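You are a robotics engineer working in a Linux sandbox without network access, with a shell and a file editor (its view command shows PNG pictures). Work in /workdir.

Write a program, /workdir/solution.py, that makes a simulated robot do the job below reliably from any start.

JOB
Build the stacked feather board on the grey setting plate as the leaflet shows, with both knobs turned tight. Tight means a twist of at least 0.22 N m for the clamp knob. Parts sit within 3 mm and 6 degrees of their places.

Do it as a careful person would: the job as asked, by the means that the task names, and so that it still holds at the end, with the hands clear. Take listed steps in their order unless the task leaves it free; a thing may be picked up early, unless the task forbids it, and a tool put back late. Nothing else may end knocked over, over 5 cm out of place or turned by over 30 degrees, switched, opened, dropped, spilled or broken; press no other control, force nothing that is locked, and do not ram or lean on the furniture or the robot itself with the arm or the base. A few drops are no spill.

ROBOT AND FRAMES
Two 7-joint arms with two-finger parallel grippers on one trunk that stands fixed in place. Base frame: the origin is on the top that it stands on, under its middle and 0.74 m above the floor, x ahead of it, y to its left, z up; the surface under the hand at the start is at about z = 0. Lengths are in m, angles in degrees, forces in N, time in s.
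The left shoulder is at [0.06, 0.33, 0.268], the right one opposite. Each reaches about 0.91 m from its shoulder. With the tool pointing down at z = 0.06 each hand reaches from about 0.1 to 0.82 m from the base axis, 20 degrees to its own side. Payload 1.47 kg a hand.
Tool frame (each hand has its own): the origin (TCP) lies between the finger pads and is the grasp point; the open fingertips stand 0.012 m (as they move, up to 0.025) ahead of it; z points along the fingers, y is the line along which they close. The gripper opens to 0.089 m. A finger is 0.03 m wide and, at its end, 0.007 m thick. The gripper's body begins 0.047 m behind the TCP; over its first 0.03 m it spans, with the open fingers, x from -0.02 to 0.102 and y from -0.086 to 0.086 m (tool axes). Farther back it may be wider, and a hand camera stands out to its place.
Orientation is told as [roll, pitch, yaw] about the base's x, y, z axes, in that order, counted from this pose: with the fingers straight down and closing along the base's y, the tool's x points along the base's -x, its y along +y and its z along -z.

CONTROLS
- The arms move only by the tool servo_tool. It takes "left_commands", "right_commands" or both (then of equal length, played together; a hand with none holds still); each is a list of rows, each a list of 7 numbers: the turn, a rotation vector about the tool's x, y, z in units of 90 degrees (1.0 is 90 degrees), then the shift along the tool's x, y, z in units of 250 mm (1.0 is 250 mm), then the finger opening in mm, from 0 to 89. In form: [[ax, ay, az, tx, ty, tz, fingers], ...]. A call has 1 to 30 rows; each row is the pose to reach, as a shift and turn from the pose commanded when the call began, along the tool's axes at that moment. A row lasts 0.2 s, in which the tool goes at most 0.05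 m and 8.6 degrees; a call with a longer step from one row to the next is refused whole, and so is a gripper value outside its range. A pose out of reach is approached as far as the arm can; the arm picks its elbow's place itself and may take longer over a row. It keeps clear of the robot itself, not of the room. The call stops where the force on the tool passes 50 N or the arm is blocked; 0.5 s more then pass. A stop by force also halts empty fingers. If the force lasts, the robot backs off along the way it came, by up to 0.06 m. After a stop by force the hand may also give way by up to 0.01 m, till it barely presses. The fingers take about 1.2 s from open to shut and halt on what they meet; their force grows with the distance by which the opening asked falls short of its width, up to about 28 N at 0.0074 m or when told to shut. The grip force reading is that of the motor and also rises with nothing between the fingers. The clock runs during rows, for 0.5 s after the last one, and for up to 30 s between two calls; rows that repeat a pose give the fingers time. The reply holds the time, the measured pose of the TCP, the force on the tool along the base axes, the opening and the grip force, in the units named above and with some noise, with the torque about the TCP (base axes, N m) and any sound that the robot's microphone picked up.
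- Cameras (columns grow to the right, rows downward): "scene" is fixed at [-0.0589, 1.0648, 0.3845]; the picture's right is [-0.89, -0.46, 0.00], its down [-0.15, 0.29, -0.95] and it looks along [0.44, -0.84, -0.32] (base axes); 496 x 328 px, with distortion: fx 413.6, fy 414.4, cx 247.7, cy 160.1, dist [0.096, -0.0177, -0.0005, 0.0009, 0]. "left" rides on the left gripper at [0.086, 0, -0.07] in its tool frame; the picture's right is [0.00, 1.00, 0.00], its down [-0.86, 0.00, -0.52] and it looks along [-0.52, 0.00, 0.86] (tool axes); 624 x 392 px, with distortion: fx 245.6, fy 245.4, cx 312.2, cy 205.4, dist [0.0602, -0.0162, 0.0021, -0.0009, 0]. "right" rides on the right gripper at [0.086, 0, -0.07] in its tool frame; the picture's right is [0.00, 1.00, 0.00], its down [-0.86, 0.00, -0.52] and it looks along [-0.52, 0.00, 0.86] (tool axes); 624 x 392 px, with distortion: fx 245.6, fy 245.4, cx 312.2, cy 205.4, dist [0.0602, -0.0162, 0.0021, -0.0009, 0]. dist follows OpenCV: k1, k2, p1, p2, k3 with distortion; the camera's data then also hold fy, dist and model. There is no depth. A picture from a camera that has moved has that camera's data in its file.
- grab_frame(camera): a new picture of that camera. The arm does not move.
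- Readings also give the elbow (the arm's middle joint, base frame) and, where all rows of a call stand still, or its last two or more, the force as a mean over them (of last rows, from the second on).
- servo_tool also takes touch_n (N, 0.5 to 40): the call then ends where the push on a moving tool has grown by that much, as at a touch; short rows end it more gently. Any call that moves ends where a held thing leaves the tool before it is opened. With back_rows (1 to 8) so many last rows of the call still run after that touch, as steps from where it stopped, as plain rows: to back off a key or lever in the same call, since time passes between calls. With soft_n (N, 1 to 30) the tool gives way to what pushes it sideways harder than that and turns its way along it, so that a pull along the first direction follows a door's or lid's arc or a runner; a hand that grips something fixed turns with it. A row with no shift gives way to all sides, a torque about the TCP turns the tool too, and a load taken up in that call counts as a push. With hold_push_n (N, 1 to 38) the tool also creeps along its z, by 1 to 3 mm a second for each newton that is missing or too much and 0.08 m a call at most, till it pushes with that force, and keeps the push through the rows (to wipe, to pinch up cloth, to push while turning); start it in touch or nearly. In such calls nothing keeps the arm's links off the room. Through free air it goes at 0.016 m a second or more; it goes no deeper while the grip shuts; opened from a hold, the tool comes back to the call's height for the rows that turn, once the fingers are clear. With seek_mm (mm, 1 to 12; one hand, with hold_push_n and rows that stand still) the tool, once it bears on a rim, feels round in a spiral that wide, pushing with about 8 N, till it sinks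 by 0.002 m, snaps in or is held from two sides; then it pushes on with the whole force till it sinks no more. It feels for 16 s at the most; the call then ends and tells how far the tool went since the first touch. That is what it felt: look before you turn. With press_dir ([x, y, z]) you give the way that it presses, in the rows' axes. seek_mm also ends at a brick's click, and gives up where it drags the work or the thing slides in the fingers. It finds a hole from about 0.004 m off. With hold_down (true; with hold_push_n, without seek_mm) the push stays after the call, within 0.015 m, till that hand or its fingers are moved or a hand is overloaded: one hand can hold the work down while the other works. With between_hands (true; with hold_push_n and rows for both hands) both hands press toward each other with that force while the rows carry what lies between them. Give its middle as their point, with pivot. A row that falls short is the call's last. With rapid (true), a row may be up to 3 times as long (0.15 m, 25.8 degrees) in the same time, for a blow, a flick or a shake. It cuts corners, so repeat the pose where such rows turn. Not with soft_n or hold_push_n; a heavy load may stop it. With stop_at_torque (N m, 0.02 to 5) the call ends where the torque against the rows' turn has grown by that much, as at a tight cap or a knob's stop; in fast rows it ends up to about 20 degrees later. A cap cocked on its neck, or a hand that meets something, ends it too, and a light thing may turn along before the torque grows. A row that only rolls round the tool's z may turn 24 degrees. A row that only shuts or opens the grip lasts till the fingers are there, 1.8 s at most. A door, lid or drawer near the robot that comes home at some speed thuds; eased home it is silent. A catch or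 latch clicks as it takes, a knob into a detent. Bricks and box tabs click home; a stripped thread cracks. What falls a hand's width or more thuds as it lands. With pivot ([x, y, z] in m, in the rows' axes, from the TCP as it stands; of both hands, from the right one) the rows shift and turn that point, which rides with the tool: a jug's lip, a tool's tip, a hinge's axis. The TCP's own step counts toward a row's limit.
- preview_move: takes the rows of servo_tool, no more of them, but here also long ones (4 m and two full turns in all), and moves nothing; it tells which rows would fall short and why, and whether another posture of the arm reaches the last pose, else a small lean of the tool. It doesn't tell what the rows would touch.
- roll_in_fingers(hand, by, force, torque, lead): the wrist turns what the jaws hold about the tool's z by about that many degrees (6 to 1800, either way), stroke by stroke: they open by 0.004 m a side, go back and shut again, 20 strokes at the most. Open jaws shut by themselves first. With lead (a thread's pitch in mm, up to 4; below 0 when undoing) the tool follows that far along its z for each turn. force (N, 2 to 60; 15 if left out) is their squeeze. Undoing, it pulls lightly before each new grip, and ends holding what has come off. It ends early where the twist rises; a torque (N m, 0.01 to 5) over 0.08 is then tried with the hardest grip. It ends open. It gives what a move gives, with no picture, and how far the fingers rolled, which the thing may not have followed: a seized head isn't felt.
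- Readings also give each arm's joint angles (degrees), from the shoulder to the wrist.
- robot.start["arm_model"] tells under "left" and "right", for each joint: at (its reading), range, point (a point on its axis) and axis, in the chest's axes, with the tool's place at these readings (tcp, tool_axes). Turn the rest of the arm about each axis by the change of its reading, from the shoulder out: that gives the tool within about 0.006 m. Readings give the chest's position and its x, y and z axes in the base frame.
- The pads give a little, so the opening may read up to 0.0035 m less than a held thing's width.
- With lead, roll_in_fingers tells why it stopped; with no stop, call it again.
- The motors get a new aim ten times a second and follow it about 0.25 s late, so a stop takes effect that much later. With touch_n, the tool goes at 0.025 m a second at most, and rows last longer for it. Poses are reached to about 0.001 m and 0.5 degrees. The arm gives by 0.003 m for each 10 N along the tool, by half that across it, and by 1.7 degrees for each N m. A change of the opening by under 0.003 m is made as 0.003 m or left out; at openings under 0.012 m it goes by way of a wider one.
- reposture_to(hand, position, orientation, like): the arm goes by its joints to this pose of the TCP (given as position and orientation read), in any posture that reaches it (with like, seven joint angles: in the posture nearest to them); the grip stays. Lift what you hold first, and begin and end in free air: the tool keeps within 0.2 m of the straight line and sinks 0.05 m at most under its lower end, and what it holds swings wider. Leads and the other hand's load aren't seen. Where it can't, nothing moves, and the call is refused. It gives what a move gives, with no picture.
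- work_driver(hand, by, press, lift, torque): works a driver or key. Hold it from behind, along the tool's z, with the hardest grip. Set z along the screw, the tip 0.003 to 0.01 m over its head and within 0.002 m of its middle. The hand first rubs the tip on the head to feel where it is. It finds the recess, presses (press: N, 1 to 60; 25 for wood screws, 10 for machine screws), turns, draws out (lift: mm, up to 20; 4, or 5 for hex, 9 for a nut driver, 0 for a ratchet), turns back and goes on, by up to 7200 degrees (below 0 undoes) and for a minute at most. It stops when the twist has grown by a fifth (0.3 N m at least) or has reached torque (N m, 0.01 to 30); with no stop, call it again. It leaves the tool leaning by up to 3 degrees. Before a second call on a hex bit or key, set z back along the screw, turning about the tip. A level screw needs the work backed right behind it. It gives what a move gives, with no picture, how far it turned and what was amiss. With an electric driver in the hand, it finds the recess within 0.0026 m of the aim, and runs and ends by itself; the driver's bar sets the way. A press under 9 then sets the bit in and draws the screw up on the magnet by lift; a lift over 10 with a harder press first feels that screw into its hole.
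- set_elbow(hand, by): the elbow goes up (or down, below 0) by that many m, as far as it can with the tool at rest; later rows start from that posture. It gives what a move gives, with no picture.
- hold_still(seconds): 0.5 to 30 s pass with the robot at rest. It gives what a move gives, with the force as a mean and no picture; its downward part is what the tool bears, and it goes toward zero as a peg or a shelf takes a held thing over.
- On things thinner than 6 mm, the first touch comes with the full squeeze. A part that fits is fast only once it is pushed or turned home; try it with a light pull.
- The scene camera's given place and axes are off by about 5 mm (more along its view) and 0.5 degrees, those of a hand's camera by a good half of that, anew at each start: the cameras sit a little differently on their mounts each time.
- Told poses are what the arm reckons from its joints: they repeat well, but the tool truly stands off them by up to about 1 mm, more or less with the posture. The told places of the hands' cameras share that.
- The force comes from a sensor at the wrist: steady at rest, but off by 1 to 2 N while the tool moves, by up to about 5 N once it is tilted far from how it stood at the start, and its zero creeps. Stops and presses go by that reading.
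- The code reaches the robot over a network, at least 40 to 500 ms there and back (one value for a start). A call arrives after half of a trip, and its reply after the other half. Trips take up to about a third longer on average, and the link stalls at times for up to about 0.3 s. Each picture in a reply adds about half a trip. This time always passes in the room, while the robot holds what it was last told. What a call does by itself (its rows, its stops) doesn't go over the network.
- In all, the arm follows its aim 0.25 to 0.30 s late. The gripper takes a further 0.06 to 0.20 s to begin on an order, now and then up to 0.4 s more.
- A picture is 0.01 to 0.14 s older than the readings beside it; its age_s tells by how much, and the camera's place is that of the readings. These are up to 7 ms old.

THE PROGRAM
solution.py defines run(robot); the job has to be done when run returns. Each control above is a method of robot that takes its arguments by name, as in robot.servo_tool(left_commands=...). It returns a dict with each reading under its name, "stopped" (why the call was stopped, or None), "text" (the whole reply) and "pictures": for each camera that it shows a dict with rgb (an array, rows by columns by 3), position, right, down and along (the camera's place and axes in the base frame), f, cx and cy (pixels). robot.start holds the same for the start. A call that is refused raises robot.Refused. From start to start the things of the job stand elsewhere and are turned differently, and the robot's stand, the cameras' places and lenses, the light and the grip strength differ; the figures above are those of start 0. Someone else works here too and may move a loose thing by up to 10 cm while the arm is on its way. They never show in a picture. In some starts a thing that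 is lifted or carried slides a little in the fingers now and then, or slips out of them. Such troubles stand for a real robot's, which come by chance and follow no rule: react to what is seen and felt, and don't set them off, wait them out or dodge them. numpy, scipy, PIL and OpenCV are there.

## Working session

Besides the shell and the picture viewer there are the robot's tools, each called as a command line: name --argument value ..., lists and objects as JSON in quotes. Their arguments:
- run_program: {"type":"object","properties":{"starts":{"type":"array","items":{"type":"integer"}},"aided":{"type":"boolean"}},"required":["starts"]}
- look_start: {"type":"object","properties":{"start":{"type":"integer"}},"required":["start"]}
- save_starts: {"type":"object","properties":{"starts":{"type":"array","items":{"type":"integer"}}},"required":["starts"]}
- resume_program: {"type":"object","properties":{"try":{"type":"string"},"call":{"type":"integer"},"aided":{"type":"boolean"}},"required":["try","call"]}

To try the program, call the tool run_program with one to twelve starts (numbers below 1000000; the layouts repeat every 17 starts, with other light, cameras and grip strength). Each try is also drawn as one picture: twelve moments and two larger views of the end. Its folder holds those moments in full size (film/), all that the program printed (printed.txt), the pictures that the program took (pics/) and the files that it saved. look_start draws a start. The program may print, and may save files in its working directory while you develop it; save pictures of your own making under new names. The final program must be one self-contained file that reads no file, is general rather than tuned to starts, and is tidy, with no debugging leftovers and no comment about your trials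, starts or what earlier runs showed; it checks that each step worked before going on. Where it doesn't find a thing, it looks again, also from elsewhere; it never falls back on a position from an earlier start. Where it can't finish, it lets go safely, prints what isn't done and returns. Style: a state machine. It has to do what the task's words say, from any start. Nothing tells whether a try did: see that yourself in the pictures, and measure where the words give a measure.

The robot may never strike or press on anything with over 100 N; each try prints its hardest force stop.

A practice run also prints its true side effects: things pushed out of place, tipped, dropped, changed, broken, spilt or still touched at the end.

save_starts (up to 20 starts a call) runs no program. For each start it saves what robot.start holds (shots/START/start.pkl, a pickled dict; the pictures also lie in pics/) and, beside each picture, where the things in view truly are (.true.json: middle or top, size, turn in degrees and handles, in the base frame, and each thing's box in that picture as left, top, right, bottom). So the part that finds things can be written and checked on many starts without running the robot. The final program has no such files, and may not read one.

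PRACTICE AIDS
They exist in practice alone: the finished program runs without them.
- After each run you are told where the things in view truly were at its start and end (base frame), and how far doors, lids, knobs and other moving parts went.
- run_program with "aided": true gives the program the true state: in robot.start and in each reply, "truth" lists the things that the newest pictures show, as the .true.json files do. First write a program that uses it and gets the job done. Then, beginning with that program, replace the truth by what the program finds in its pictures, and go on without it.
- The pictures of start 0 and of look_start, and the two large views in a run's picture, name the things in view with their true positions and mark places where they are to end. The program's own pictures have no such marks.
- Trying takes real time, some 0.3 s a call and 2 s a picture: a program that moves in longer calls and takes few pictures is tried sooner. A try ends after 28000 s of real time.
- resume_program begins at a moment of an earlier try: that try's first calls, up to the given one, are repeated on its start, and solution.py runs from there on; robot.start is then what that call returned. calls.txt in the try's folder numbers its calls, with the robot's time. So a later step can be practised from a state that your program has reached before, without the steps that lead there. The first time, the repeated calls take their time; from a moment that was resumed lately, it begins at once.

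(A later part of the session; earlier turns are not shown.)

```bash
cd /workdir; sed -n 1,420p src/g_job.py
```

```text
# ------------------------------------------------------------------ the job

Step = collections.namedtuple("Step", "shape tier x")
STEPS = [Step(BAR, 0, 0),
         Step(BODY, 0, 0), *[Step(FEATHER, 0, x) for x in POCKET_X], *[Step(SPACER, 0, x) for x in STUD_X],
         Step(BODY, 1, 0), *[Step(FEATHER, 1, x) for x in POCKET_X], *[Step(KNOB, 1, x) for x in STUD_X]]
TIER_Z, BAR_PLAY = (9 * MM, 56 * MM), 0.6 * MM
STROKE, PITCH, TIGHT = 216, 1.25 * MM, 0.34  # a knob's turn per grip (degrees), its thread, its final twist (N m)
MOST_FAULTS, MOST_CHOICES, MOST_TOLL = 50, 200, 3.3

# How a part goes in: the heights over its seat (m) at which it enters and at which it is let go, the
# push (N) that tells of a miss, and the offsets (mm) at which it is tried.
Fitting = collections.namedtuple("Fitting", "mouth let_go force offsets")
FITTINGS = {
    BAR: Fitting(0.009, 0.0065, 2, [(0, y) for y in (0, 0, 0.5, -0.5, 1, -1)]),
    BODY: Fitting(None, 0.0005, 6, [(x, 0) for x in (0, 0.9, -0.9, 1.8, -1.8)]),
    FEATHER: Fitting(0.016, 0.0005, 2.5, [(0, 0), (0, 0), (0.7, 0), (-0.7, 0), (0, 0.7), (0, -0.7)]),
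    SPACER: Fitting(None, 0.0005, 6, [(0, 0)] * 3),
    KNOB: Fitting(None, 0.014, 6, [(0, 0), (1, 0), (-1, 0), (0, 1), (0, -1)]),
}

# Which arm takes which part in which hold, and where to; step is None when it is only put elsewhere.
Plan = collections.namedtuple("Plan", "arm part hold pick place target step")


class Job:
    """The state machine. Each state is a method that returns the next one; a Fault leads to `recover`."""

    def __init__(self, robot):
        self.robot = robot
        self.arms = [Arm(robot, "left"), Arm(robot, "right")]
        self.crew, self.parked = [], set()  # the arms that work at the plate, and those that are out of the way
        self.views, self.plate, self.bench = [], None, None
        self.placed, self.slack = {}, set()  # the part of each step that is built in, and the knobs not yet tight
        self.handy = set()  # loose parts that can stay where they are till their turn
        self.plan, self.attempt = None, 0
        self.in_hand = self.seen_seat = None  # the held part's pose in the tool's frame, and its seat as last seen
        self.sightings, self.sighted = [], None  # where missing parts seemed to lie, and the one to examine
        self.setbacks, self.tries, self.faults = [], collections.Counter(), 0

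    def run(self, state):
        while state:
            debug_state(self, state)  #dbg
            try:
                state = state()
            except (Fault, self.robot.Refused) as fault:
                print(f"{state.__name__}: {fault}")
                self.faults += 1
                if self.plan:
                    self.blame(fault)
                state = self.recover if self.bench and self.faults < MOST_FAULTS else self.give_up

    def blame(self, fault):
        """Notes the poses of the tool that had a part in a fault, so that later plans shun them."""
        arm, _, _, pick, place = self.plan[:5]
        if not isinstance(fault, OutOfReach):
            self.setbacks.append((arm, pick.goal, 1))
        elif self.in_hand is None:
            self.setbacks.append((arm, pick.goal, 3))
        else:
            self.setbacks += [(arm, pick.goal, 1.5), (arm, place.goal, 1.5)]

    # ---- where things belong

    @property
    def steps_left(self):
        return [step for step in STEPS if step not in self.placed or step in self.slack]

    @property
    def step(self):
        return next(iter(self.steps_left), None)

    def seat(self, step):
        """The pose in which a step's part belongs, from the measured poses of the parts under it."""
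        def under(other):
            return self.placed[other].pose if other in self.placed else self.seat(other)

        if step.shape is BAR:
            return self.plate @ GROOVE
        if step.shape is FEATHER:
            return under(Step(BODY, step.tier, 0)) @ flat(step.x * MM, -49.15 * MM, 3 * MM)
        on_body = 0 if step.shape is BODY else BODY.height
        return under(STEPS[0]) @ flat(step.x * MM, 0, TIER_Z[step.tier] + on_body)

    def mouth(self, step):
        """How high over its seat a step's part enters: the rim of its pocket, or the tips of the studs."""
        return FITTINGS[step.shape].mouth or GROOVE[2, 3] + STUD_TOP - self.seat(step)[2, 3]

    def finished_boxes(self):
        return [box for step in STEPS for box in Part(step.shape, self.seat(step)).boxes()]

    def askew(self):
        """Whether the top body has to be squared up before the next part goes on."""
        step = Step(BODY, self.step.tier, 0)
        if step not in self.placed or self.tries["squaring", step] >= 4 or Step(KNOB, 1, STUD_X[0]) in self.placed:
            return False
        slots = apply(inv(self.seat(step)) @ self.placed[step].pose, lift([(x, 0) for x in STUD_X], 0))
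        return np.abs(slots[:, 1]).max() > (0.003 if self.step.shape is FEATHER else 0.0012)

    def in_seat(self, step, T):
        """Whether a part at T sits where it belongs; a body may lie anywhere along its slots."""
        off = inv(self.seat(step)) @ T
        play = np.array({BAR: (4.5, 3.5, 2.5), BODY: (3.5, 8, 2.5)}.get(step.shape, (2.5, 2.5, 2.5))) * MM
        turn = wrap(yaw_of(off), step.shape.period) if step.shape.period > 90 else 0
        return all(np.abs(off[:3, 3]) < play) and abs(turn) < 6 and off[2, 2] > 0.995

    def build_in(self, step, part):
        if step not in self.placed:
            self.bench.loose.remove(part)
            self.bench.built.append(part)
            self.placed[step], part.fallen = part, False

    def lose(self, part, where):
        self.bench.lose(part, where[:2, 3])
        self.placed = {step: other for step, other in self.placed.items() if other is not part}

    def holding(self):
        return abs(self.plan.arm.gap - self.plan.hold.width) < 4

    def check_grip(self):
        if not self.holding():
            raise Fault(f"the {self.plan.part.shape.name} is not between the fingers")

    def regrip(self):
        """Has a part that hangs askew put down and taken anew, unless that has not helped."""
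        self.tries["grip", self.plan.step] += 1
        if self.tries["grip", self.plan.step] <= 3:
            raise Fault(f"the {self.plan.part.shape.name} has slid in the fingers")

    # ---- getting about

    def planner(self, arm, but=None, others_parked=True, more=()):
        if self.bench:
            boxes = self.bench.boxes(but)
        else:
            boxes = [block(0, 0, 0, 3000, 3000, 200), block(980, 0, 0, 1000, 3000, 480)]
        for other in self.arms:
            if other is not arm:
                boxes = boxes + other.chain.column(65) + [TRUNK]
                if not others_parked:
                    T, links = other.chain.balls(other.joints)
                    boxes += [(pose(ball[:3]), np.zeros(3), ball[3])
                              for ball in [*links, *carried(T, hand_balls(89))] if ball[3] > 0.012]
        return Planner(arm.chain, boxes + list(more))

    def travel(self, arm, joints, goal, make_room=True):
        """Takes an arm by its joints to a posture, after parking the other one."""
        for other in self.arms:
            if make_room and other is not arm and other not in self.parked:
                self.park(other)
        balls, held = hand_balls(round(arm.opening)), None
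        if self.in_hand is not None and arm is self.plan.arm:
            held = self.plan.part
            balls = np.vstack([balls, load_balls(held.shape, self.in_hand)])
        planner = self.planner(arm, held, others_parked=False)
        for detours in range(3):
            if stops := planner.route(arm.joints, joints, balls, detours):
                self.parked.discard(arm)
                with contextlib.suppress(self.robot.Refused):
                    for stop in stops[:-1]:
                        arm.reposture(stop, arm.chain.forward(stop)[0])
                    return arm.reposture(joints, goal)
                print("   refused", arm.hand, arm.joints.round(), [stop.round() for stop in stops])  #dbg
        raise OutOfReach(f"the {arm.hand} arm has no clear route")

    def park(self, arm):
        bearing = np.copysign(52, arm.chain.base[1])
        goal = flat(*arm.chain.base, 0.3, bearing) @ flat(0.42, 0, 0, 180) @ DOWN
        self.travel(arm, arm.chain.posture(goal, 0), goal, make_room=False)
        self.parked.add(arm)

    def look_from(self, arm, x, y, z, yaw):
        """A view from this place, or None where the arm cannot get there."""
        goal = flat(x, y, z, yaw) @ DOWN
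        planner = self.planner(arm)
        joints = planner.stance(goal)[0] if planner.hand_gap(goal, hand_balls(89)) > 0.01 else None
        if joints is None:
            return None
        try:
            self.travel(arm, joints, goal)
        except OutOfReach:
            return None
        if arm.opening < 89:
            arm.set_fingers(89)
        return arm.look()

    def look_at(self, place, arm, yaws=None, height=0.13, back=0.02):
        """A view of a place from the first of these sides that the arm can get to, or None."""
        for yaw in yaws or yaw_of(arm.aim @ DOWN) + np.array([0, 40, -40, 90, -90, 180]):
            if view := self.look_from(arm, *(flat(*place, height, yaw) @ flat(-back, 0))[:3, 3], yaw):
                return view
        return None

    def look_round(self, place, height, back):
        """Views of a place from three sides, as far as an arm gets there: from close by, from higher or from afar."""
        views = []
        for arm in sorted(self.crew, key=lambda arm: norm(arm.chain.base - place) + 0.2 * (arm in self.parked)):
            out = place - arm.chain.base
            for side in np.degrees(np.arctan2(out[1], out[0])) + np.array([60, 180, 300]):
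                yaws = [side, side + 35, side - 35]
                view = (self.look_at(place, arm, yaws, height, back)
                        or self.look_at(place, arm, yaws, height + 0.07, back - 0.04)
                        or self.look_at(place, arm, yaws + [side + 65, side - 65], height + 0.03, 0.14))
                views += [view] if view else []
            if len(views) > 1:
                break
        return views

    # ---- making plans

    def toll(self, arm, goal):
        """How much has gone wrong for an arm at or near a pose of its tool."""
        return sum(weight * np.exp(-(norm(T[:3, 3] - goal[:3, 3]) / 0.03) ** 2)
                   * (0.2 + np.exp(-(norm(turn_of(inv(T) @ goal)) / 12) ** 2))
                   for other, T, weight in self.setbacks if other is arm)

    def reach(self, planner, arm, goal, opening, least=0.003):
        return planner.reach(goal, opening, least) if self.toll(arm, goal) < MOST_TOLL else None

    def placings(self, arm, step):
        """For each hold with which the arm can fit the step's part: hold, reach and target."""
        planner, seat, found = self.planner(arm), self.seat(step), []
        wrist = -arm.chain.wrist_sense * STROKE / 2 if step.shape is KNOB else 0
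        known = {}
        for hold in FITTING_HOLDS[step.shape]:
            options = []
            for turn in range(0, 360, 36 if step.shape is KNOB else step.shape.period or 30):
                target = seat @ flat(0, 0, 0, turn)
                goal = raised(target, FITTINGS[step.shape].let_go) @ hold.frame
                key = (goal.round(5) + 0.0).tobytes()
                if key not in known:
                    known[key] = self.reach(planner, arm, goal, hold.width + 6, 0.0015)
                if known[key]:
                    cost = abs(known[key].joints[6] - wrist) / 90 + self.toll(arm, goal)
                    options.append((cost, turn, known[key], target))
            if options:
                found.append((hold, *min(options)[2:]))
        return found

    def fitting_plan(self, step, parts, placings, strained):
        """The best way to take one of the parts straight to its seat, or None."""
        plans = []
        for part, arm in itertools.product(parts, placings):
            planner = self.planner(arm, part)
            for hold, place, target in placings[arm]:
                pick = not part.fallen and self.reach(planner, arm, part.pose @ hold.frame, hold.opening)
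                if pick and pick.strained <= strained:
                    cost = (hold.cost + self.toll(arm, pick.goal) + self.toll(arm, place.goal) + (arm in self.parked)
                            + max(0, 1 - pick.gap / 0.01) + 1.5 * place.strained
                            + abs(pick.joints[6] - place.joints[6]) / 500)
                    plans.append((cost, Plan(arm, part, hold, pick, place, target, step)))
        return min(plans, key=lambda pair: pair[0])[1] if plans else None

    def picks(self, part, holds, strained, more=()):
        """The ways to lift a part from where it lies, the handiest first: cost, arm, hold and reach."""
        planners = {arm: self.planner(arm, part, more=more) for arm in self.crew}
        ways = [(hold.cost + self.toll(arm, part.pose @ hold.frame), arm, hold) for arm in self.crew for hold in holds]
        for cost, arm, hold in sorted(ways, key=lambda way: way[0]):
            pick = self.reach(planners[arm], arm, part.pose @ hold.frame, hold.opening)
            if pick and pick.strained <= strained:
                yield cost + 3 * max(0, 1 - pick.gap / 0.012), arm, hold, pick

    def effort(self, part, more=()):
        """The cost of the handiest way to lift an upright part."""
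        picks = itertools.islice(self.picks(part, SHIFTING_HOLDS[part.shape], True, more), 6)
        return min((cost + 2 * pick.strained for cost, _, _, pick in picks), default=np.inf)

    def shifting_plan(self, part, holds, strained, takers, lying=np.eye(4)):
        """A way to lay the part where one of the takers, pairs of arm and hold, gets it with ease; or None."""
        def easy(arm, goal, opening, least):
            reach = self.reach(planners[arm], arm, goal, opening, least)
            return reach if reach and not reach.strained else None

        picks = sorted(itertools.islice(self.picks(part, holds, strained), 8), key=lambda way: way[0])
        planners = {arm: self.planner(arm, part, more=self.finished_boxes()) for arm in self.crew}
        room, skin = planners[self.crew[0]].room_and_foot, SKINS[part.shape][:, :4] * (1, 1, 1, 0)
        for spot, yaw in itertools.product(self.bench.free_spots(part)[:120:3] if picks else (), range(0, 360, 30)):
            target = flat(*spot, yaw)
            if room.gap(carried(target @ lying, skin)) > 0.015 and any(
                    easy(arm, target @ lying @ hold.frame, hold.opening, 0.004 if part.fallen else 0.01)
                    for arm, hold in takers):
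                for _, arm, hold, pick in picks:
                    if place := easy(arm, target @ hold.landing, hold.opening, 0.003):
                        return Plan(arm, part, hold, pick, place, target @ lying, None)
        return None

    def aside_plan(self, part, strained):
        """A way to put an upright part where it is easy to get at, or None."""
        takers = [(self.crew[0], FITTING_HOLDS[part.shape][0])]
        return self.shifting_plan(part, SHIFTING_HOLDS[part.shape], strained, takers)

    def righting_plan(self, part, strained):
        """A way to turn a fallen part nearer to upright, or else to lay it where that can be done; or None."""
        for lying, holds in fallen_holds(part):
            if upright(part.shape, lying):
                lying, onward, then = np.eye(4), None, FITTING_HOLDS[part.shape][:2]
            else:
                onward, then = next(fallen_holds(Part(part.shape, lying)), (lying, []))
            takers = [(arm, hold) for hold in sorted(then, key=lambda hold: hold.cost)[:2] for arm in self.crew]
            if not np.array_equal(onward, lying) and (plan := self.shifting_plan(part, holds, strained, takers, lying)):
                return plan
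        return None

    def pinching_plan(self, part):
        """A way to get a part that no proper hold reaches out onto the open table, or None."""
        lying = flat(*-part.middle[:2], -part.floor) @ part.pose
        holds = pinches(part, lying)
        takers = [(arm, hold) for hold in sorted(holds, key=lambda hold: hold.cost)[:1] for arm in self.crew]
        return self.shifting_plan(part, holds, True, takers, lying)

    def clearing_plan(self):
        """A way to right a fallen part, or to shift one that the board would make hard to get at; or None."""
        for part, strained in itertools.product(self.bench.loose, (False, True)):
            if part in self.handy or self.tries["clearing", part] >= 3:
                continue
            if not part.fallen and (part.shape is BAR or self.effort(part, self.finished_boxes())
                                    < np.clip(self.effort(part) + 1, 3, 10)):
                self.handy.add(part)
                continue
            plan = (self.righting_plan if part.fallen else self.aside_plan)(part, strained)
            if strained and not plan:
                plan = self.pinching_plan(part)
            self.tries["clearing", part] += bool(plan or strained)
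            if plan:
                return plan
        return None

    def freeing_plan(self, parts):
        """A way to shift a neighbour that keeps the fingers from these parts, or None."""
        skin = np.vstack([apply(part.pose, SKINS[part.shape][:, :3]) for part in parts])
        for other in self.bench.loose:
            near = Solids(other.boxes()).gap(np.column_stack([skin, np.zeros(len(skin))])) < 0.03
            if near and not (other.fallen or other in parts or self.tries["freeing", other]):
                self.tries["freeing", other] += 1
                if plan := self.aside_plan(other, False) or self.aside_plan(other, True):
                    return plan
        return None

    def go_down_on(self, step, T, holds, wrist):
        """Brings open fingers down around a part that is built in, as if it lay at T."""
        part, options = self.placed[step], []
        for arm, hold in itertools.product(self.crew, holds):
            if reach := self.reach(self.planner(arm, part), arm, T @ hold.frame, hold.opening):
                cost = (hold.cost + self.toll(arm, reach.goal) + (arm in self.parked) + 2 * reach.strained
                        + abs(reach.joints[6] - arm.chain.wrist_sense * wrist) / 90)
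                options.append((cost, Plan(arm, part, hold, reach, reach, T, step)))
        if not options:
            raise Fault(f"the {part.shape.name} on the board cannot be reached")
        self.plan = min(options, key=lambda pair: pair[0])[1]
        arm, _, hold, reach = self.plan[:4]
        self.travel(arm, reach.joints, reach.hover)
        arm.set_fingers(hold.opening)
        arm.glide(raised(reach.goal, 0.025))
        if arm.feel(reach.goal, 3):
            raise Fault(f"the fingers met something beside the {part.shape.name}")

    # ---- states: getting to know the bench

    def raise_elbows(self):
        """An arm whose elbow hangs far out to the side first takes the usual posture, with its hand high up."""
        for arm in self.arms:
            if abs(arm.chain.forward(arm.joints)[2][3, 2]) > 0.65:
                arm.rise(0.37)
                arm.read(self.robot.set_elbow(hand=arm.hand, by=0.25))
                print("   elbow", arm.hand, arm.joints)  #dbg
                goal = flat(*arm.aim[:3, 3], 90) @ DOWN
                self.travel(arm, arm.chain.posture(goal, 0), goal, make_room=False)
        return self.seek_plate

    def seek_plate(self):
        left, right = self.arms
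        for arm, y, yaw in ((left, 0.17, 0), (left, 0.5, 0), (left, 0.3, 90), (right, -0.2, -20), (left, 0.62, 90)):
            view = self.look_from(arm, 0.3, y, 0.26, yaw)
            self.plate = best_of(detect(view, PLATE, ahead_of(view), 0.3), 0) if view else None
            if self.plate is not None:
                self.views.append((arm, view))
                return self.survey
        raise Fault("the setting plate is not in sight")

    def survey(self):
        """Each arm that reaches the plate looks over its side of the bench and checks its camera on the plate."""
        x, y = self.plate[:2, 3]
        crew = [arm for arm in self.arms if norm(arm.chain.base - (x, y)) < 0.7]
        stations = [(y + dy, np.copysign(90, dy)) for dy in (0.3, 0.13, 0.01, -0.1, -0.27, -0.44)]
        for arm in crew:
            views = [self.look_from(arm, 0.34, station, 0.26, yaw) for station, yaw in stations
                     if arm is min(crew, key=lambda other: abs(other.chain.base[1] - station))]
            self.views += [(arm, view) for view in views if view]
            views = [self.look_from(arm, x + dx, y + dy, z, yaw) for dx, dy, z, yaw in (
                (0, -0.05, 0.2, -90), (0.03, 0, 0.15, 180), (0, 0.04, 0.17, 90), (0.03, -0.02, 0.2, 20),
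                (0.02, -0.16, 0.18, 90))]
            views = [view for view in views if view] + [view for owner, view in self.views
                                                        if owner is arm and apart(view.camera, self.plate) < 0.3]
            if len(views) < 3:
                continue
            mount, plate, match = calibrate(views, self.plate)
            pickle.dump([dict(rgb=v.rgb.astype(np.uint8), f=v.focal[0], fy=v.focal[1], cx=v.centre[0], cy=v.centre[1], dist=v.dist, tool=v.tool, mount=v.mount.copy()) for v in views], open(f"cal_{arm.hand}.pkl", "wb"))  #dbg
            print("calibrated", arm.hand, len(views), mount[:3, 3] / MM, plate[:2, 3] / MM, "%.2f %.2f" % (yaw_of(plate), match))  #dbg
            if match > 0.7:
                arm.mount[:], self.plate = mount, plate
                self.crew.append(arm)
        pickle.dump([dict(rgb=v.rgb.astype(np.uint8), f=v.focal[0], fy=v.focal[1], cx=v.centre[0], cy=v.centre[1], dist=v.dist, tool=v.tool, mount=v.mount.copy()) for _, v in self.views], open("survey.pkl", "wb"))  #dbg
        if not self.crew:
            raise Fault("the setting plate cannot be measured")
        self.bench = Bench([view for _, view in self.views], self.plate, [arm.chain for arm in self.arms])
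        print(dict(collections.Counter(part.shape.name for part in self.bench.loose)))  #dbg
        return self.choose

    def search(self):
        """Has the whole bench looked over for the next step's part."""
        self.tries["search", self.step] += 1
        if self.tries["search", self.step] > 2:
            print(f"No {self.step.shape.name} is to be found.")
            return self.give_up
        self.sightings = []
        self.bench.hints += [(self.step.shape, place) for place in self.bench.patches()]
        return self.choose
```

```bash
cd /workdir; sed -n 420,830p src/g_job.py
```

```text
    def hunt(self):
        """Looks round a place where a missing part may have got to.

        What was sighted before in vain counts less; something doubtful off to the side gets a look of its own."""
        shape, place = self.bench.hints.pop()
        views = self.look_round(place, 0.2, 0)
        for view in views:
            if self.bench.lacks(shape):
                self.bench.update(view, place, 0.18)
            debug_save(self, view, "hunt", shape=shape.name, place=place)  #dbg
        finds = self.bench.find_fallen(views, shape, place, 0.18, self.seat(self.step))
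        T = best_of([(T, match - 0.15 * sum(apart(T, other) < 0.015 for other in self.sightings))
                     for T, match in finds], 0.35)
        if T is None:
            T = best_of([(T, match) for T, match in finds if apart(T, flat(*place)) > 0.08], 0.15)
            if T is not None and self.tries["second look", self.step] < 4:
                self.tries["second look", self.step] += 1
                self.bench.hints.append((shape, T[:2, 3]))
            return self.choose
        self.bench.hints.append((shape, place))
        self.sightings.append(T)
        self.sighted = Part(shape, T, fallen=True)
        return self.examine

    def examine(self):
        """Sees from close by whether a fallen part is there and how it lies; it may after all be in its seat."""
        part, step = self.sighted, self.step
        middle = part.middle
        self.bench.loose.append(part)
        views = self.look_round(middle[:2], middle[2] + 0.12, 0.07)
        self.bench.loose.remove(part)
        T = best_of(self.bench.find_fallen(views, part.shape, middle[:2], 0.06, self.seat(step),
                                           [(*middle[:2], part.floor)]), 0.2)
        if T is None:
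            print("   not confirmed", middle)  #dbg
            return self.choose
        part.pose = T
        [debug_save(self, view, "examine", shape=part.shape.name, held=part.pose) for view in views]  #dbg
        print("   lies", apply(part.pose, SKINS[part.shape][:, :3]).mean(0) / MM, -part.pose[2, :3], [(t["centre"], t["tilt"]) for t in self.robot.truth or [] if norm(np.array(t["centre"]) - middle) < 0.03])  #dbg
        self.bench.loose.append(part)
        if step.shape is part.shape is not KNOB and self.in_seat(step, part.pose):
            self.build_in(step, part)
            part.pose = self.seat(step)
        return self.choose

    # ---- states: fetching a part

    def choose(self):
        """Picks the part, the arm and the hold for the next step, or for a part that has to be shifted first."""
        step, self.plan = self.step, None
        self.bench.hints = [(shape, place) for shape, place in self.bench.hints if self.bench.lacks(shape)]
        self.tries["choice"] += 1
        if step is None:
            return self.finish
        if self.tries["choice"] > MOST_CHOICES:
            return self.give_up
        if self.bench.hints:
            return self.hunt
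        if step in self.slack:
            return self.regain_knob
        self.plan = self.clearing_plan()
        if self.plan:
            return self.approach
        if self.askew():
            return self.square_up
        parts = [part for part in self.bench.loose if part.shape is step.shape]
        if not parts:
            return self.search
        placings = {arm: self.placings(arm, step) for arm in self.crew}
        fitters = [(arm, hold) for arm in self.crew for hold, _, _ in placings[arm]]
        for strained in (False, True) if fitters else ():
            self.plan = self.plan or self.fitting_plan(step, parts, placings, strained)
            for part in [part for part in parts if not part.fallen]:
                self.plan = self.plan or self.shifting_plan(part, SHIFTING_HOLDS[part.shape], strained, fitters)
        self.plan = self.plan or self.freeing_plan(parts)
        for part in parts if fitters else ():
            self.plan = self.plan or self.pinching_plan(part)
        if not self.plan:
            for part in parts if fitters else ():
                self.lose(part, part.pose)
            self.setbacks = [(arm, T, weight / 2) for arm, T, weight in self.setbacks]
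            self.faults += 6
            raise Fault(f"no {step.shape.name} can be brought to its seat")
        return self.approach

    def approach(self):
        """Looks at the part from above; it or its neighbours may have been moved since they were last seen."""
        arm, part, hold, pick, place = self.plan[:5]
        print("  ", self.plan.step and self.plan.step[1:], "fallen" * part.fallen, part.shape.name, (part.pose[:2, 3] / MM).round(), arm.hand, pick.joints.round(), "gap", round(pick.gap / MM), "lean", round(tilt_of(pick.goal)), round(tilt_of(place.goal)), "strained" * int(pick.strained), "place strained" * int(place.strained))  #dbg
        view = self.look_at(part.pose[:2, 3], arm) if tilt_of(pick.goal) > 30 and not part.fallen else None
        self.travel(arm, pick.joints, pick.hover)
        if not arm.can_reach(place.hover):
            self.setbacks.append((arm, place.goal, 3))
            self.plan = None
            raise Fault(f"the {arm.hand} arm could not bring the {part.shape.name} to its place")
        arm.set_fingers(hold.opening)
        view = view or arm.look()
        debug_save(self, view, "approach", held=part.pose, shape=part.shape.name)  #dbg
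        shown = self.bench.update(view, part.pose[:2, 3])
        if part in self.bench.loose and not (part.fallen or part in shown):
            arm.glide(raised(pick.goal, 0.07))
            shown = self.bench.update(arm.look(), part.pose[:2, 3])
        if part not in (self.bench.loose if part.fallen else shown):
            self.lose(part, part.pose)
            raise Fault(f"the {part.shape.name} is not where it was")
        pick = self.planner(arm, part).reach(part.pose @ hold.frame, hold.opening, 0.001)
        if not pick:
            raise Fault(f"there is no room to take the {part.shape.name} this way")
        self.plan = self.plan._replace(pick=pick)
        return self.take

    def take(self):
        """Goes down, makes sure from close by that the part is still there, grips and lifts it."""
        arm, part, hold, pick = self.plan[:4]
        if not arm.can_glide(pick.goal):
            raise OutOfReach(f"the {part.shape.name} is out of reach this way")
        self.tries["taking", part] += 1
        arm.glide(pick.hover)
        arm.glide(raised(pick.goal, 0.03))
        if not part.fallen:
            view = arm.look()
            close = self.bench.refit(view, part, (2, 2, 0, 0, 0, 2 if part.shape.period else 0))
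            d = inv(part.pose) @ close.pose; print("   close", d[:2, 3] / MM, "%.1f" % yaw_of(d), "%.2f %.2f" % close[1:])  #dbg
            debug_save(self, view, "close", held=close.pose, shape=part.shape.name)  #dbg
            if close.seen > 0.3 and (close.match < 0.35 or apart(close.pose, part.pose) > 0.003):
                raise Fault(f"the {part.shape.name} has been moved")
        if arm.feel(pick.goal, 4):
            raise Fault(f"the fingers met something beside the {part.shape.name}")
        arm.set_fingers(0)
        print("   gap %.1f" % arm.gap, hold.width, hold.exact, (arm.pose[:3, 3] - pick.goal[:3, 3]) / MM)  #dbg
        if not hold.exact:
            hold.width = round(np.clip(arm.gap, 7, hold.width + 2))
        self.check_grip()
        self.tries["taking", part] = 0
        self.in_hand = inv(raised(pick.goal, arm.pose[2, 3] - pick.goal[2, 3])) @ part.pose
        arm.rise(pick.hover[2, 3])
        return self.carry

    def carry(self):
        arm, place = self.plan.arm, self.plan.place
        self.check_grip()
        self.travel(arm, place.joints, place.hover)
        self.check_grip()
        self.attempt = 0
        return self.line_up if self.plan.step else self.set_down

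    def set_down(self):
        """Puts the held part on the table and sees whether it stands there."""
        arm, part, hold, _, place, target, _ = self.plan
        arm.glide(raised(place.goal, 0.03))
        arm.feel(place.goal, 3)
        print("   set down", (arm.pose[:3, 3] - place.goal[:3, 3]) / MM, bool(arm.stopped), "gap %.1f" % arm.gap)  #dbg
        debug_look(self, arm, "landing") if part.fallen else 0  #dbg
        arm.set_fingers(hold.opening)
        part.pose, self.in_hand = target, None
        arm.rise(place.hover[2, 3])
        if not upright(part.shape, target):
            self.lose(part, target)
            return self.choose
        part.pose, part.fallen = flat(*target[:2, 3], 0, yaw_of(target)), False
        view = self.look_at(target[:2, 3], arm) or arm.look()
        debug_save(self, view, "down", held=part.pose, shape=part.shape.name)  #dbg
        if part not in self.bench.update(view, target[:2, 3]):
            self.lose(part, target)
            if self.bench.lacks(part.shape):
                raise Fault(f"the {part.shape.name} does not stand where it was put")
        return self.choose

    # ---- states: fitting a part

    def line_up(self):
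        """Holds the part over its seat and measures both in one picture."""
        arm, part, _, _, _, target, step = self.plan
        if self.attempt == len(FITTINGS[part.shape].offsets):
            raise Fault(f"the {part.shape.name} does not go in")
        over = raised(target, self.mouth(step) + 0.012) @ inv(self.in_hand)
        if self.attempt:
            arm.glide(over)
        elif arm.feel(over, 4):
            raise Fault(f"the {part.shape.name} met something above its seat")
        self.check_grip()
        view = arm.look()
        part.pose = view.tool @ self.in_hand
        if step.shape is FEATHER:
            base = self.placed[Step(BODY, step.tier, 0)]
            found = self.bench.refit(view, base, (2, 2, 1.5, 0, 0, 1))
        else:
            base, found = self.bench.plate, self.bench.refit_plate(view)
        d = inv(base.pose) @ found.pose; print("   base", d[:3, 3] / MM, "%.1f" % yaw_of(d), "%.2f %.2f" % found[1:], end="")  #dbg
        guess, seen = raised(part.pose, found.pose[2, 3] - base.pose[2, 3]), self.bench.masked(view, part)
        held = fit([(seen, edges) for edges in silhouette(view, part.shape, guess)], guess,
                   (3, 1, 0, 0, 0, 0), (12, 8, 5, 3, 2.5), inv(self.in_hand))
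        shift = self.in_hand[:3, :3] @ (inv(guess) @ held.pose)[:3, 3]
        print("   held", shift[:2] / MM, "%.2f %.2f" % held[1:])  #dbg
        debug_save(self, view, "lineup", held=held.pose, base=found.pose)  #dbg
        if held.match < 0.3 or not -0.003 < shift[0] < 0.0017:
            self.regrip()
        self.seen_seat = found.pose @ inv(base.pose) @ target @ inv(guess) @ part.pose
        self.in_hand = self.in_hand @ inv(guess) @ held.pose
        return self.enter

    def enter(self):
        """Tries the part's leading end in the mouth of its seat, with a light touch; the bar goes in end first."""
        arm, part, hold, _, _, _, step = self.plan
        fitting = FITTINGS[part.shape]
        side = np.sign(hold.frame[0, 3]) * (part.shape is BAR)
        lead = np.array([0.095 * side, 0.0065 * (part.shape is FEATHER), 0])
        dip = pose(lead * 0.98, (0, 2 * side, 0)) @ inv(pose(lead)) if side else np.eye(4)
        mouth = self.seen_seat @ flat(*np.array(fitting.offsets[self.attempt]) * MM, self.mouth(step))
        goal, point = mouth @ dip @ inv(self.in_hand), apply(self.in_hand, lead)
        before = arm.force
        touched = (arm.settle(raised(goal, 0.0018), point, 0.25 * MM)
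                   or arm.feel(raised(arm.aim, -0.006), fitting.force, 0.0013)
                   or arm.force[2] - before[2] > 0.3 * fitting.force)
        print("   enter", fitting.offsets[self.attempt], arm.miss(goal, point) / MM, arm.force - before, touched)  #dbg
        if touched and arm.miss(goal, point)[2] > 0.0016:
            self.regrip()
        if part.shape is BAR and not touched:
            arm.glide(arm.aim @ self.in_hand @ flat(side * 0.0023, 0) @ inv(self.in_hand), 0.001)
            touched = arm.feel(mouth @ flat(side * 0.0003, 0, -0.0022) @ inv(self.in_hand), 5, 0.001)
            print("   level", touched, arm.force - before)  #dbg
        if part.shape is SPACER and touched:
            arm.servo([arm.aim] * 2, hold_push_n=6, seek_mm=4)
            print(arm.text[-300:])  #dbg
            touched = arm.pose[2, 3] > goal[2, 3] - 0.003
        self.attempt += 1
        return self.line_up if touched else self.start_thread if part.shape is KNOB else self.lower

    def lower(self):
        """Lowers the part to its seat and lets go; one that binds on the way is drawn out for another try."""
        arm, part, hold, _, place, _, step = self.plan
        fitting = FITTINGS[part.shape]
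        goal = raised(self.seen_seat, fitting.let_go) @ inv(self.in_hand)
        touched = arm.feel(raised(arm.aim, goal[2, 3] - arm.pose[2, 3]), fitting.force + 2)
        print("   lowered", (arm.pose[:3, 3] - goal[:3, 3]) / MM, arm.force, bool(arm.stopped)) if arm.stopped else 0  #dbg
        self.check_grip()
        short = arm.pose[2, 3] - goal[2, 3]
        if touched and short > 0.0015:
            arm.rise(goal[2, 3] + self.mouth(step) + 0.012)
            if short < 0.005:
                self.regrip()
            return self.line_up
        arm.set_fingers(hold.width + 6)
        self.in_hand = None
        self.build_in(step, part)
        arm.glide(raised(arm.aim, 0.02), 0.01)
        arm.rise(place.hover[2, 3])
        return self.check

    def square_up(self):
        """Shuts the jaws on the back rail of the top body, which draws it to the middle of its slots."""
        step = Step(BODY, self.step.tier, 0)
        self.tries["squaring", step] += 1
        self.go_down_on(step, self.seat(step), [hold for hold in FITTING_HOLDS[BODY] if hold.frame[1, 3] > 0], 0)
        arm, _, hold, reach = self.plan[:4]
        arm.settle(reach.goal, np.zeros(3), 0.3 * MM)
        arm.set_fingers(0)
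        print("   squared", arm.hand, arm.gap, arm.force)  #dbg
        arm.set_fingers(hold.width + 8)
        arm.rise(reach.hover[2, 3])
        return self.check

    def check(self):
        """Sees whether the part lies in its seat, and where the body under it has got to."""
        arm, part, _, _, _, _, step = self.plan
        view = arm.look()
        view.tool = self.plate @ inv(self.bench.refit_plate(view).pose) @ view.tool
        for other in dict.fromkeys([Step(BODY, step.tier, 0), step] if step.shape is not BAR else [step]):
            if other == step:
                part.pose = self.seat(step)
            found = self.bench.refit(view, self.placed[other], (2, 2, 0, 0, 0, 2 if other.shape.period > 90 else 0))
            d = inv(self.seat(other)) @ found.pose; print("   check", other.shape.name, d[:2, 3] / MM, "%.1f" % yaw_of(d), "%.2f %.2f" % found[1:], end="")  #dbg
            self.placed[other].pose = found.pose
        print()  #dbg
        debug_save(self, view, "check", held=part.pose, shape=part.shape.name)  #dbg
        seated = found.match > (0.2 if part.shape is KNOB else 0.4) and self.in_seat(step, found.pose)
        if found.seen > 0.25 and not seated:
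            if part.shape is KNOB:
                self.slack.add(step)
            elif self.tries["squaring", step] == 0:
                self.lose(part, part.pose)
            raise Fault(f"the {part.shape.name} is not in its seat")
        if part.shape is BAR:
            part.pose = self.seat(step) @ flat(*np.clip((inv(self.seat(step)) @ part.pose)[:2, 3], -BAR_PLAY, BAR_PLAY))
        return self.choose

    # ---- states: turning a knob

    def start_thread(self):
        """Sets the knob on the thread and turns it on a little."""
        arm, part, hold, _, _, _, step = self.plan
        if not arm.feel(raised(arm.aim, -0.008), 3, 0.002):
            raise Fault("the knob does not meet its thread")
        print("   knob z %.1f" % ((arm.pose @ self.in_hand)[2, 3] / MM), arm.joints)  #dbg
        arm.twist((arm.pose @ self.in_hand)[:2, 3], STROKE / 2, 8, PITCH)
        self.check_grip()
        part.pose, self.in_hand = arm.pose @ self.in_hand, None
        self.build_in(step, part)
        self.slack.add(step)
        arm.set_fingers(hold.opening)
        return self.find_axis

    def regain_knob(self):
        self.go_down_on(self.step, self.placed[self.step].pose, FITTING_HOLDS[KNOB], 0)
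        return self.find_axis

    def find_axis(self):
        """Sees the knob's brass ring from two sides and centres the open hand on it."""
        arm, part = self.plan[:2]
        views = [arm.look()]
        arm.roll(-STROKE / 2)
        views.append(arm.look())
        found = fit([(view, KNOB_RING) for view in views], part.pose, (2, 2, 2, 0, 0, 0), (9, 7, 5, 3, 2))
        print("   axis", (found.pose[:3, 3] - part.pose[:3, 3]) / MM, found.pose[:3, 3] / MM, "%.2f" % found.match)  #dbg
        debug_save(self, views[0], "axis", held=found.pose)  #dbg
        if found.match < 0.3:
            raise Fault("the knob is not seen on its stud")
        part.pose = found.pose
        arm.settle(pose(found.pose[:3, 3] - apply(arm.aim, inv(self.plan.hold.frame)[:3, 3])) @ arm.aim,
                   np.zeros(3), 0.25 * MM)
        self.attempt = 0
        return self.screw

    def screw(self):
        """One stroke on the knob, which ends early where the twist grows. From there it is turned
        in small steps till the twist, averaged as the jaws chatter on the lobes, is high enough."""
        arm, part, hold = self.plan[:3]
        self.attempt += 1
        if self.attempt > 16:
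            raise Fault("the knob does not get tight")
        idle, start = arm.moment[2], arm.aim
        arm.set_fingers(0)
        self.check_grip()
        force = arm.force  #dbg
        arm.twist(arm.aim[:2, 3], STROKE, 8, PITCH, stop_at_torque=0.12)
        print("   stroke", arm.force - force, "%.2f" % arm.moment[2], round(arm.joints[6]), bool(arm.stopped)) if arm.stopped or self.attempt == 2 else 0  #dbg
        twists = []
        for _ in range(12 if arm.stopped else 0):
            arm.twist(arm.aim[:2, 3], 4, 1.5, 0)
            twists.append(arm.moment[2] - idle)
            print("   %.2f" % twists[-1], end="")  #dbg
            if len(twists) >= 4 and np.mean(twists[-4:]) > TIGHT:
                self.slack.remove(self.plan.step)
                break
        part.pose = arm.aim @ inv(hold.frame)
        arm.set_fingers(hold.opening)
        if self.plan.step in self.slack:
            arm.roll(-36 * round((yaw_of(start) - yaw_of(arm.aim) + 18) % 360 / 36 - 0.5))
            return self.screw
        print("  z %.1f" % (part.pose[2, 3] / MM))  #dbg
        arm.rise(self.plan.place.hover[2, 3])
        return self.check

    # ---- states: when something has gone wrong, and the end

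    def recover(self):
        """Brings the hand up and looks. A part that it still holds is put back where it came from;
        one that could not be taken twice is examined, as it may not be standing upright."""
        if not self.plan:
            return self.choose
        arm, part, hold, pick = self.plan[:4]
        debug_look(self, arm, "recover")  #dbg
        if self.in_hand is not None and not self.holding():
            self.lose(part, arm.pose)
            self.in_hand = None
        elif self.in_hand is None and part.fallen:
            self.lose(part, part.pose)
        if self.in_hand is None and arm.opening < hold.width:
            arm.set_fingers(min(max(arm.gap + 10, hold.opening), 89))
        arm.rise(HOVER)
        if self.in_hand is None:
            self.bench.update(arm.look(), arm.pose[:2, 3], 0.16)
            self.plan = None
            if self.tries["taking", part] > 1 and part in self.bench.loose:
                self.lose(part, part.pose)
                self.sighted = Part(part.shape, part.pose, fallen=True)
                return self.examine
            return self.choose
        self.plan = self.plan._replace(place=pick, target=pick.goal @ inv(hold.frame), step=None)
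        return self.carry

    def give_up(self):
        """Sets down what is still held, draws the hand clear and says what is left to do."""
        with contextlib.suppress(Fault, self.robot.Refused):
            if self.plan:
                arm = self.plan.arm
                if self.in_hand is not None and self.holding():
                    arm.feel(raised(arm.aim, -(arm.pose @ self.in_hand)[2, 3]), 3)
                arm.set_fingers(min(arm.gap + 12, 89))
                arm.rise(HOVER)
        print("Not done:", ", ".join(step.shape.name for step in self.steps_left))

    def finish(self):
        for arm in self.crew:
            if arm not in self.parked:
                self.park(arm)
        print("The feather board is built.")


def run(robot):
    job = Job(robot)
    job.run(job.raise_elbows)
```

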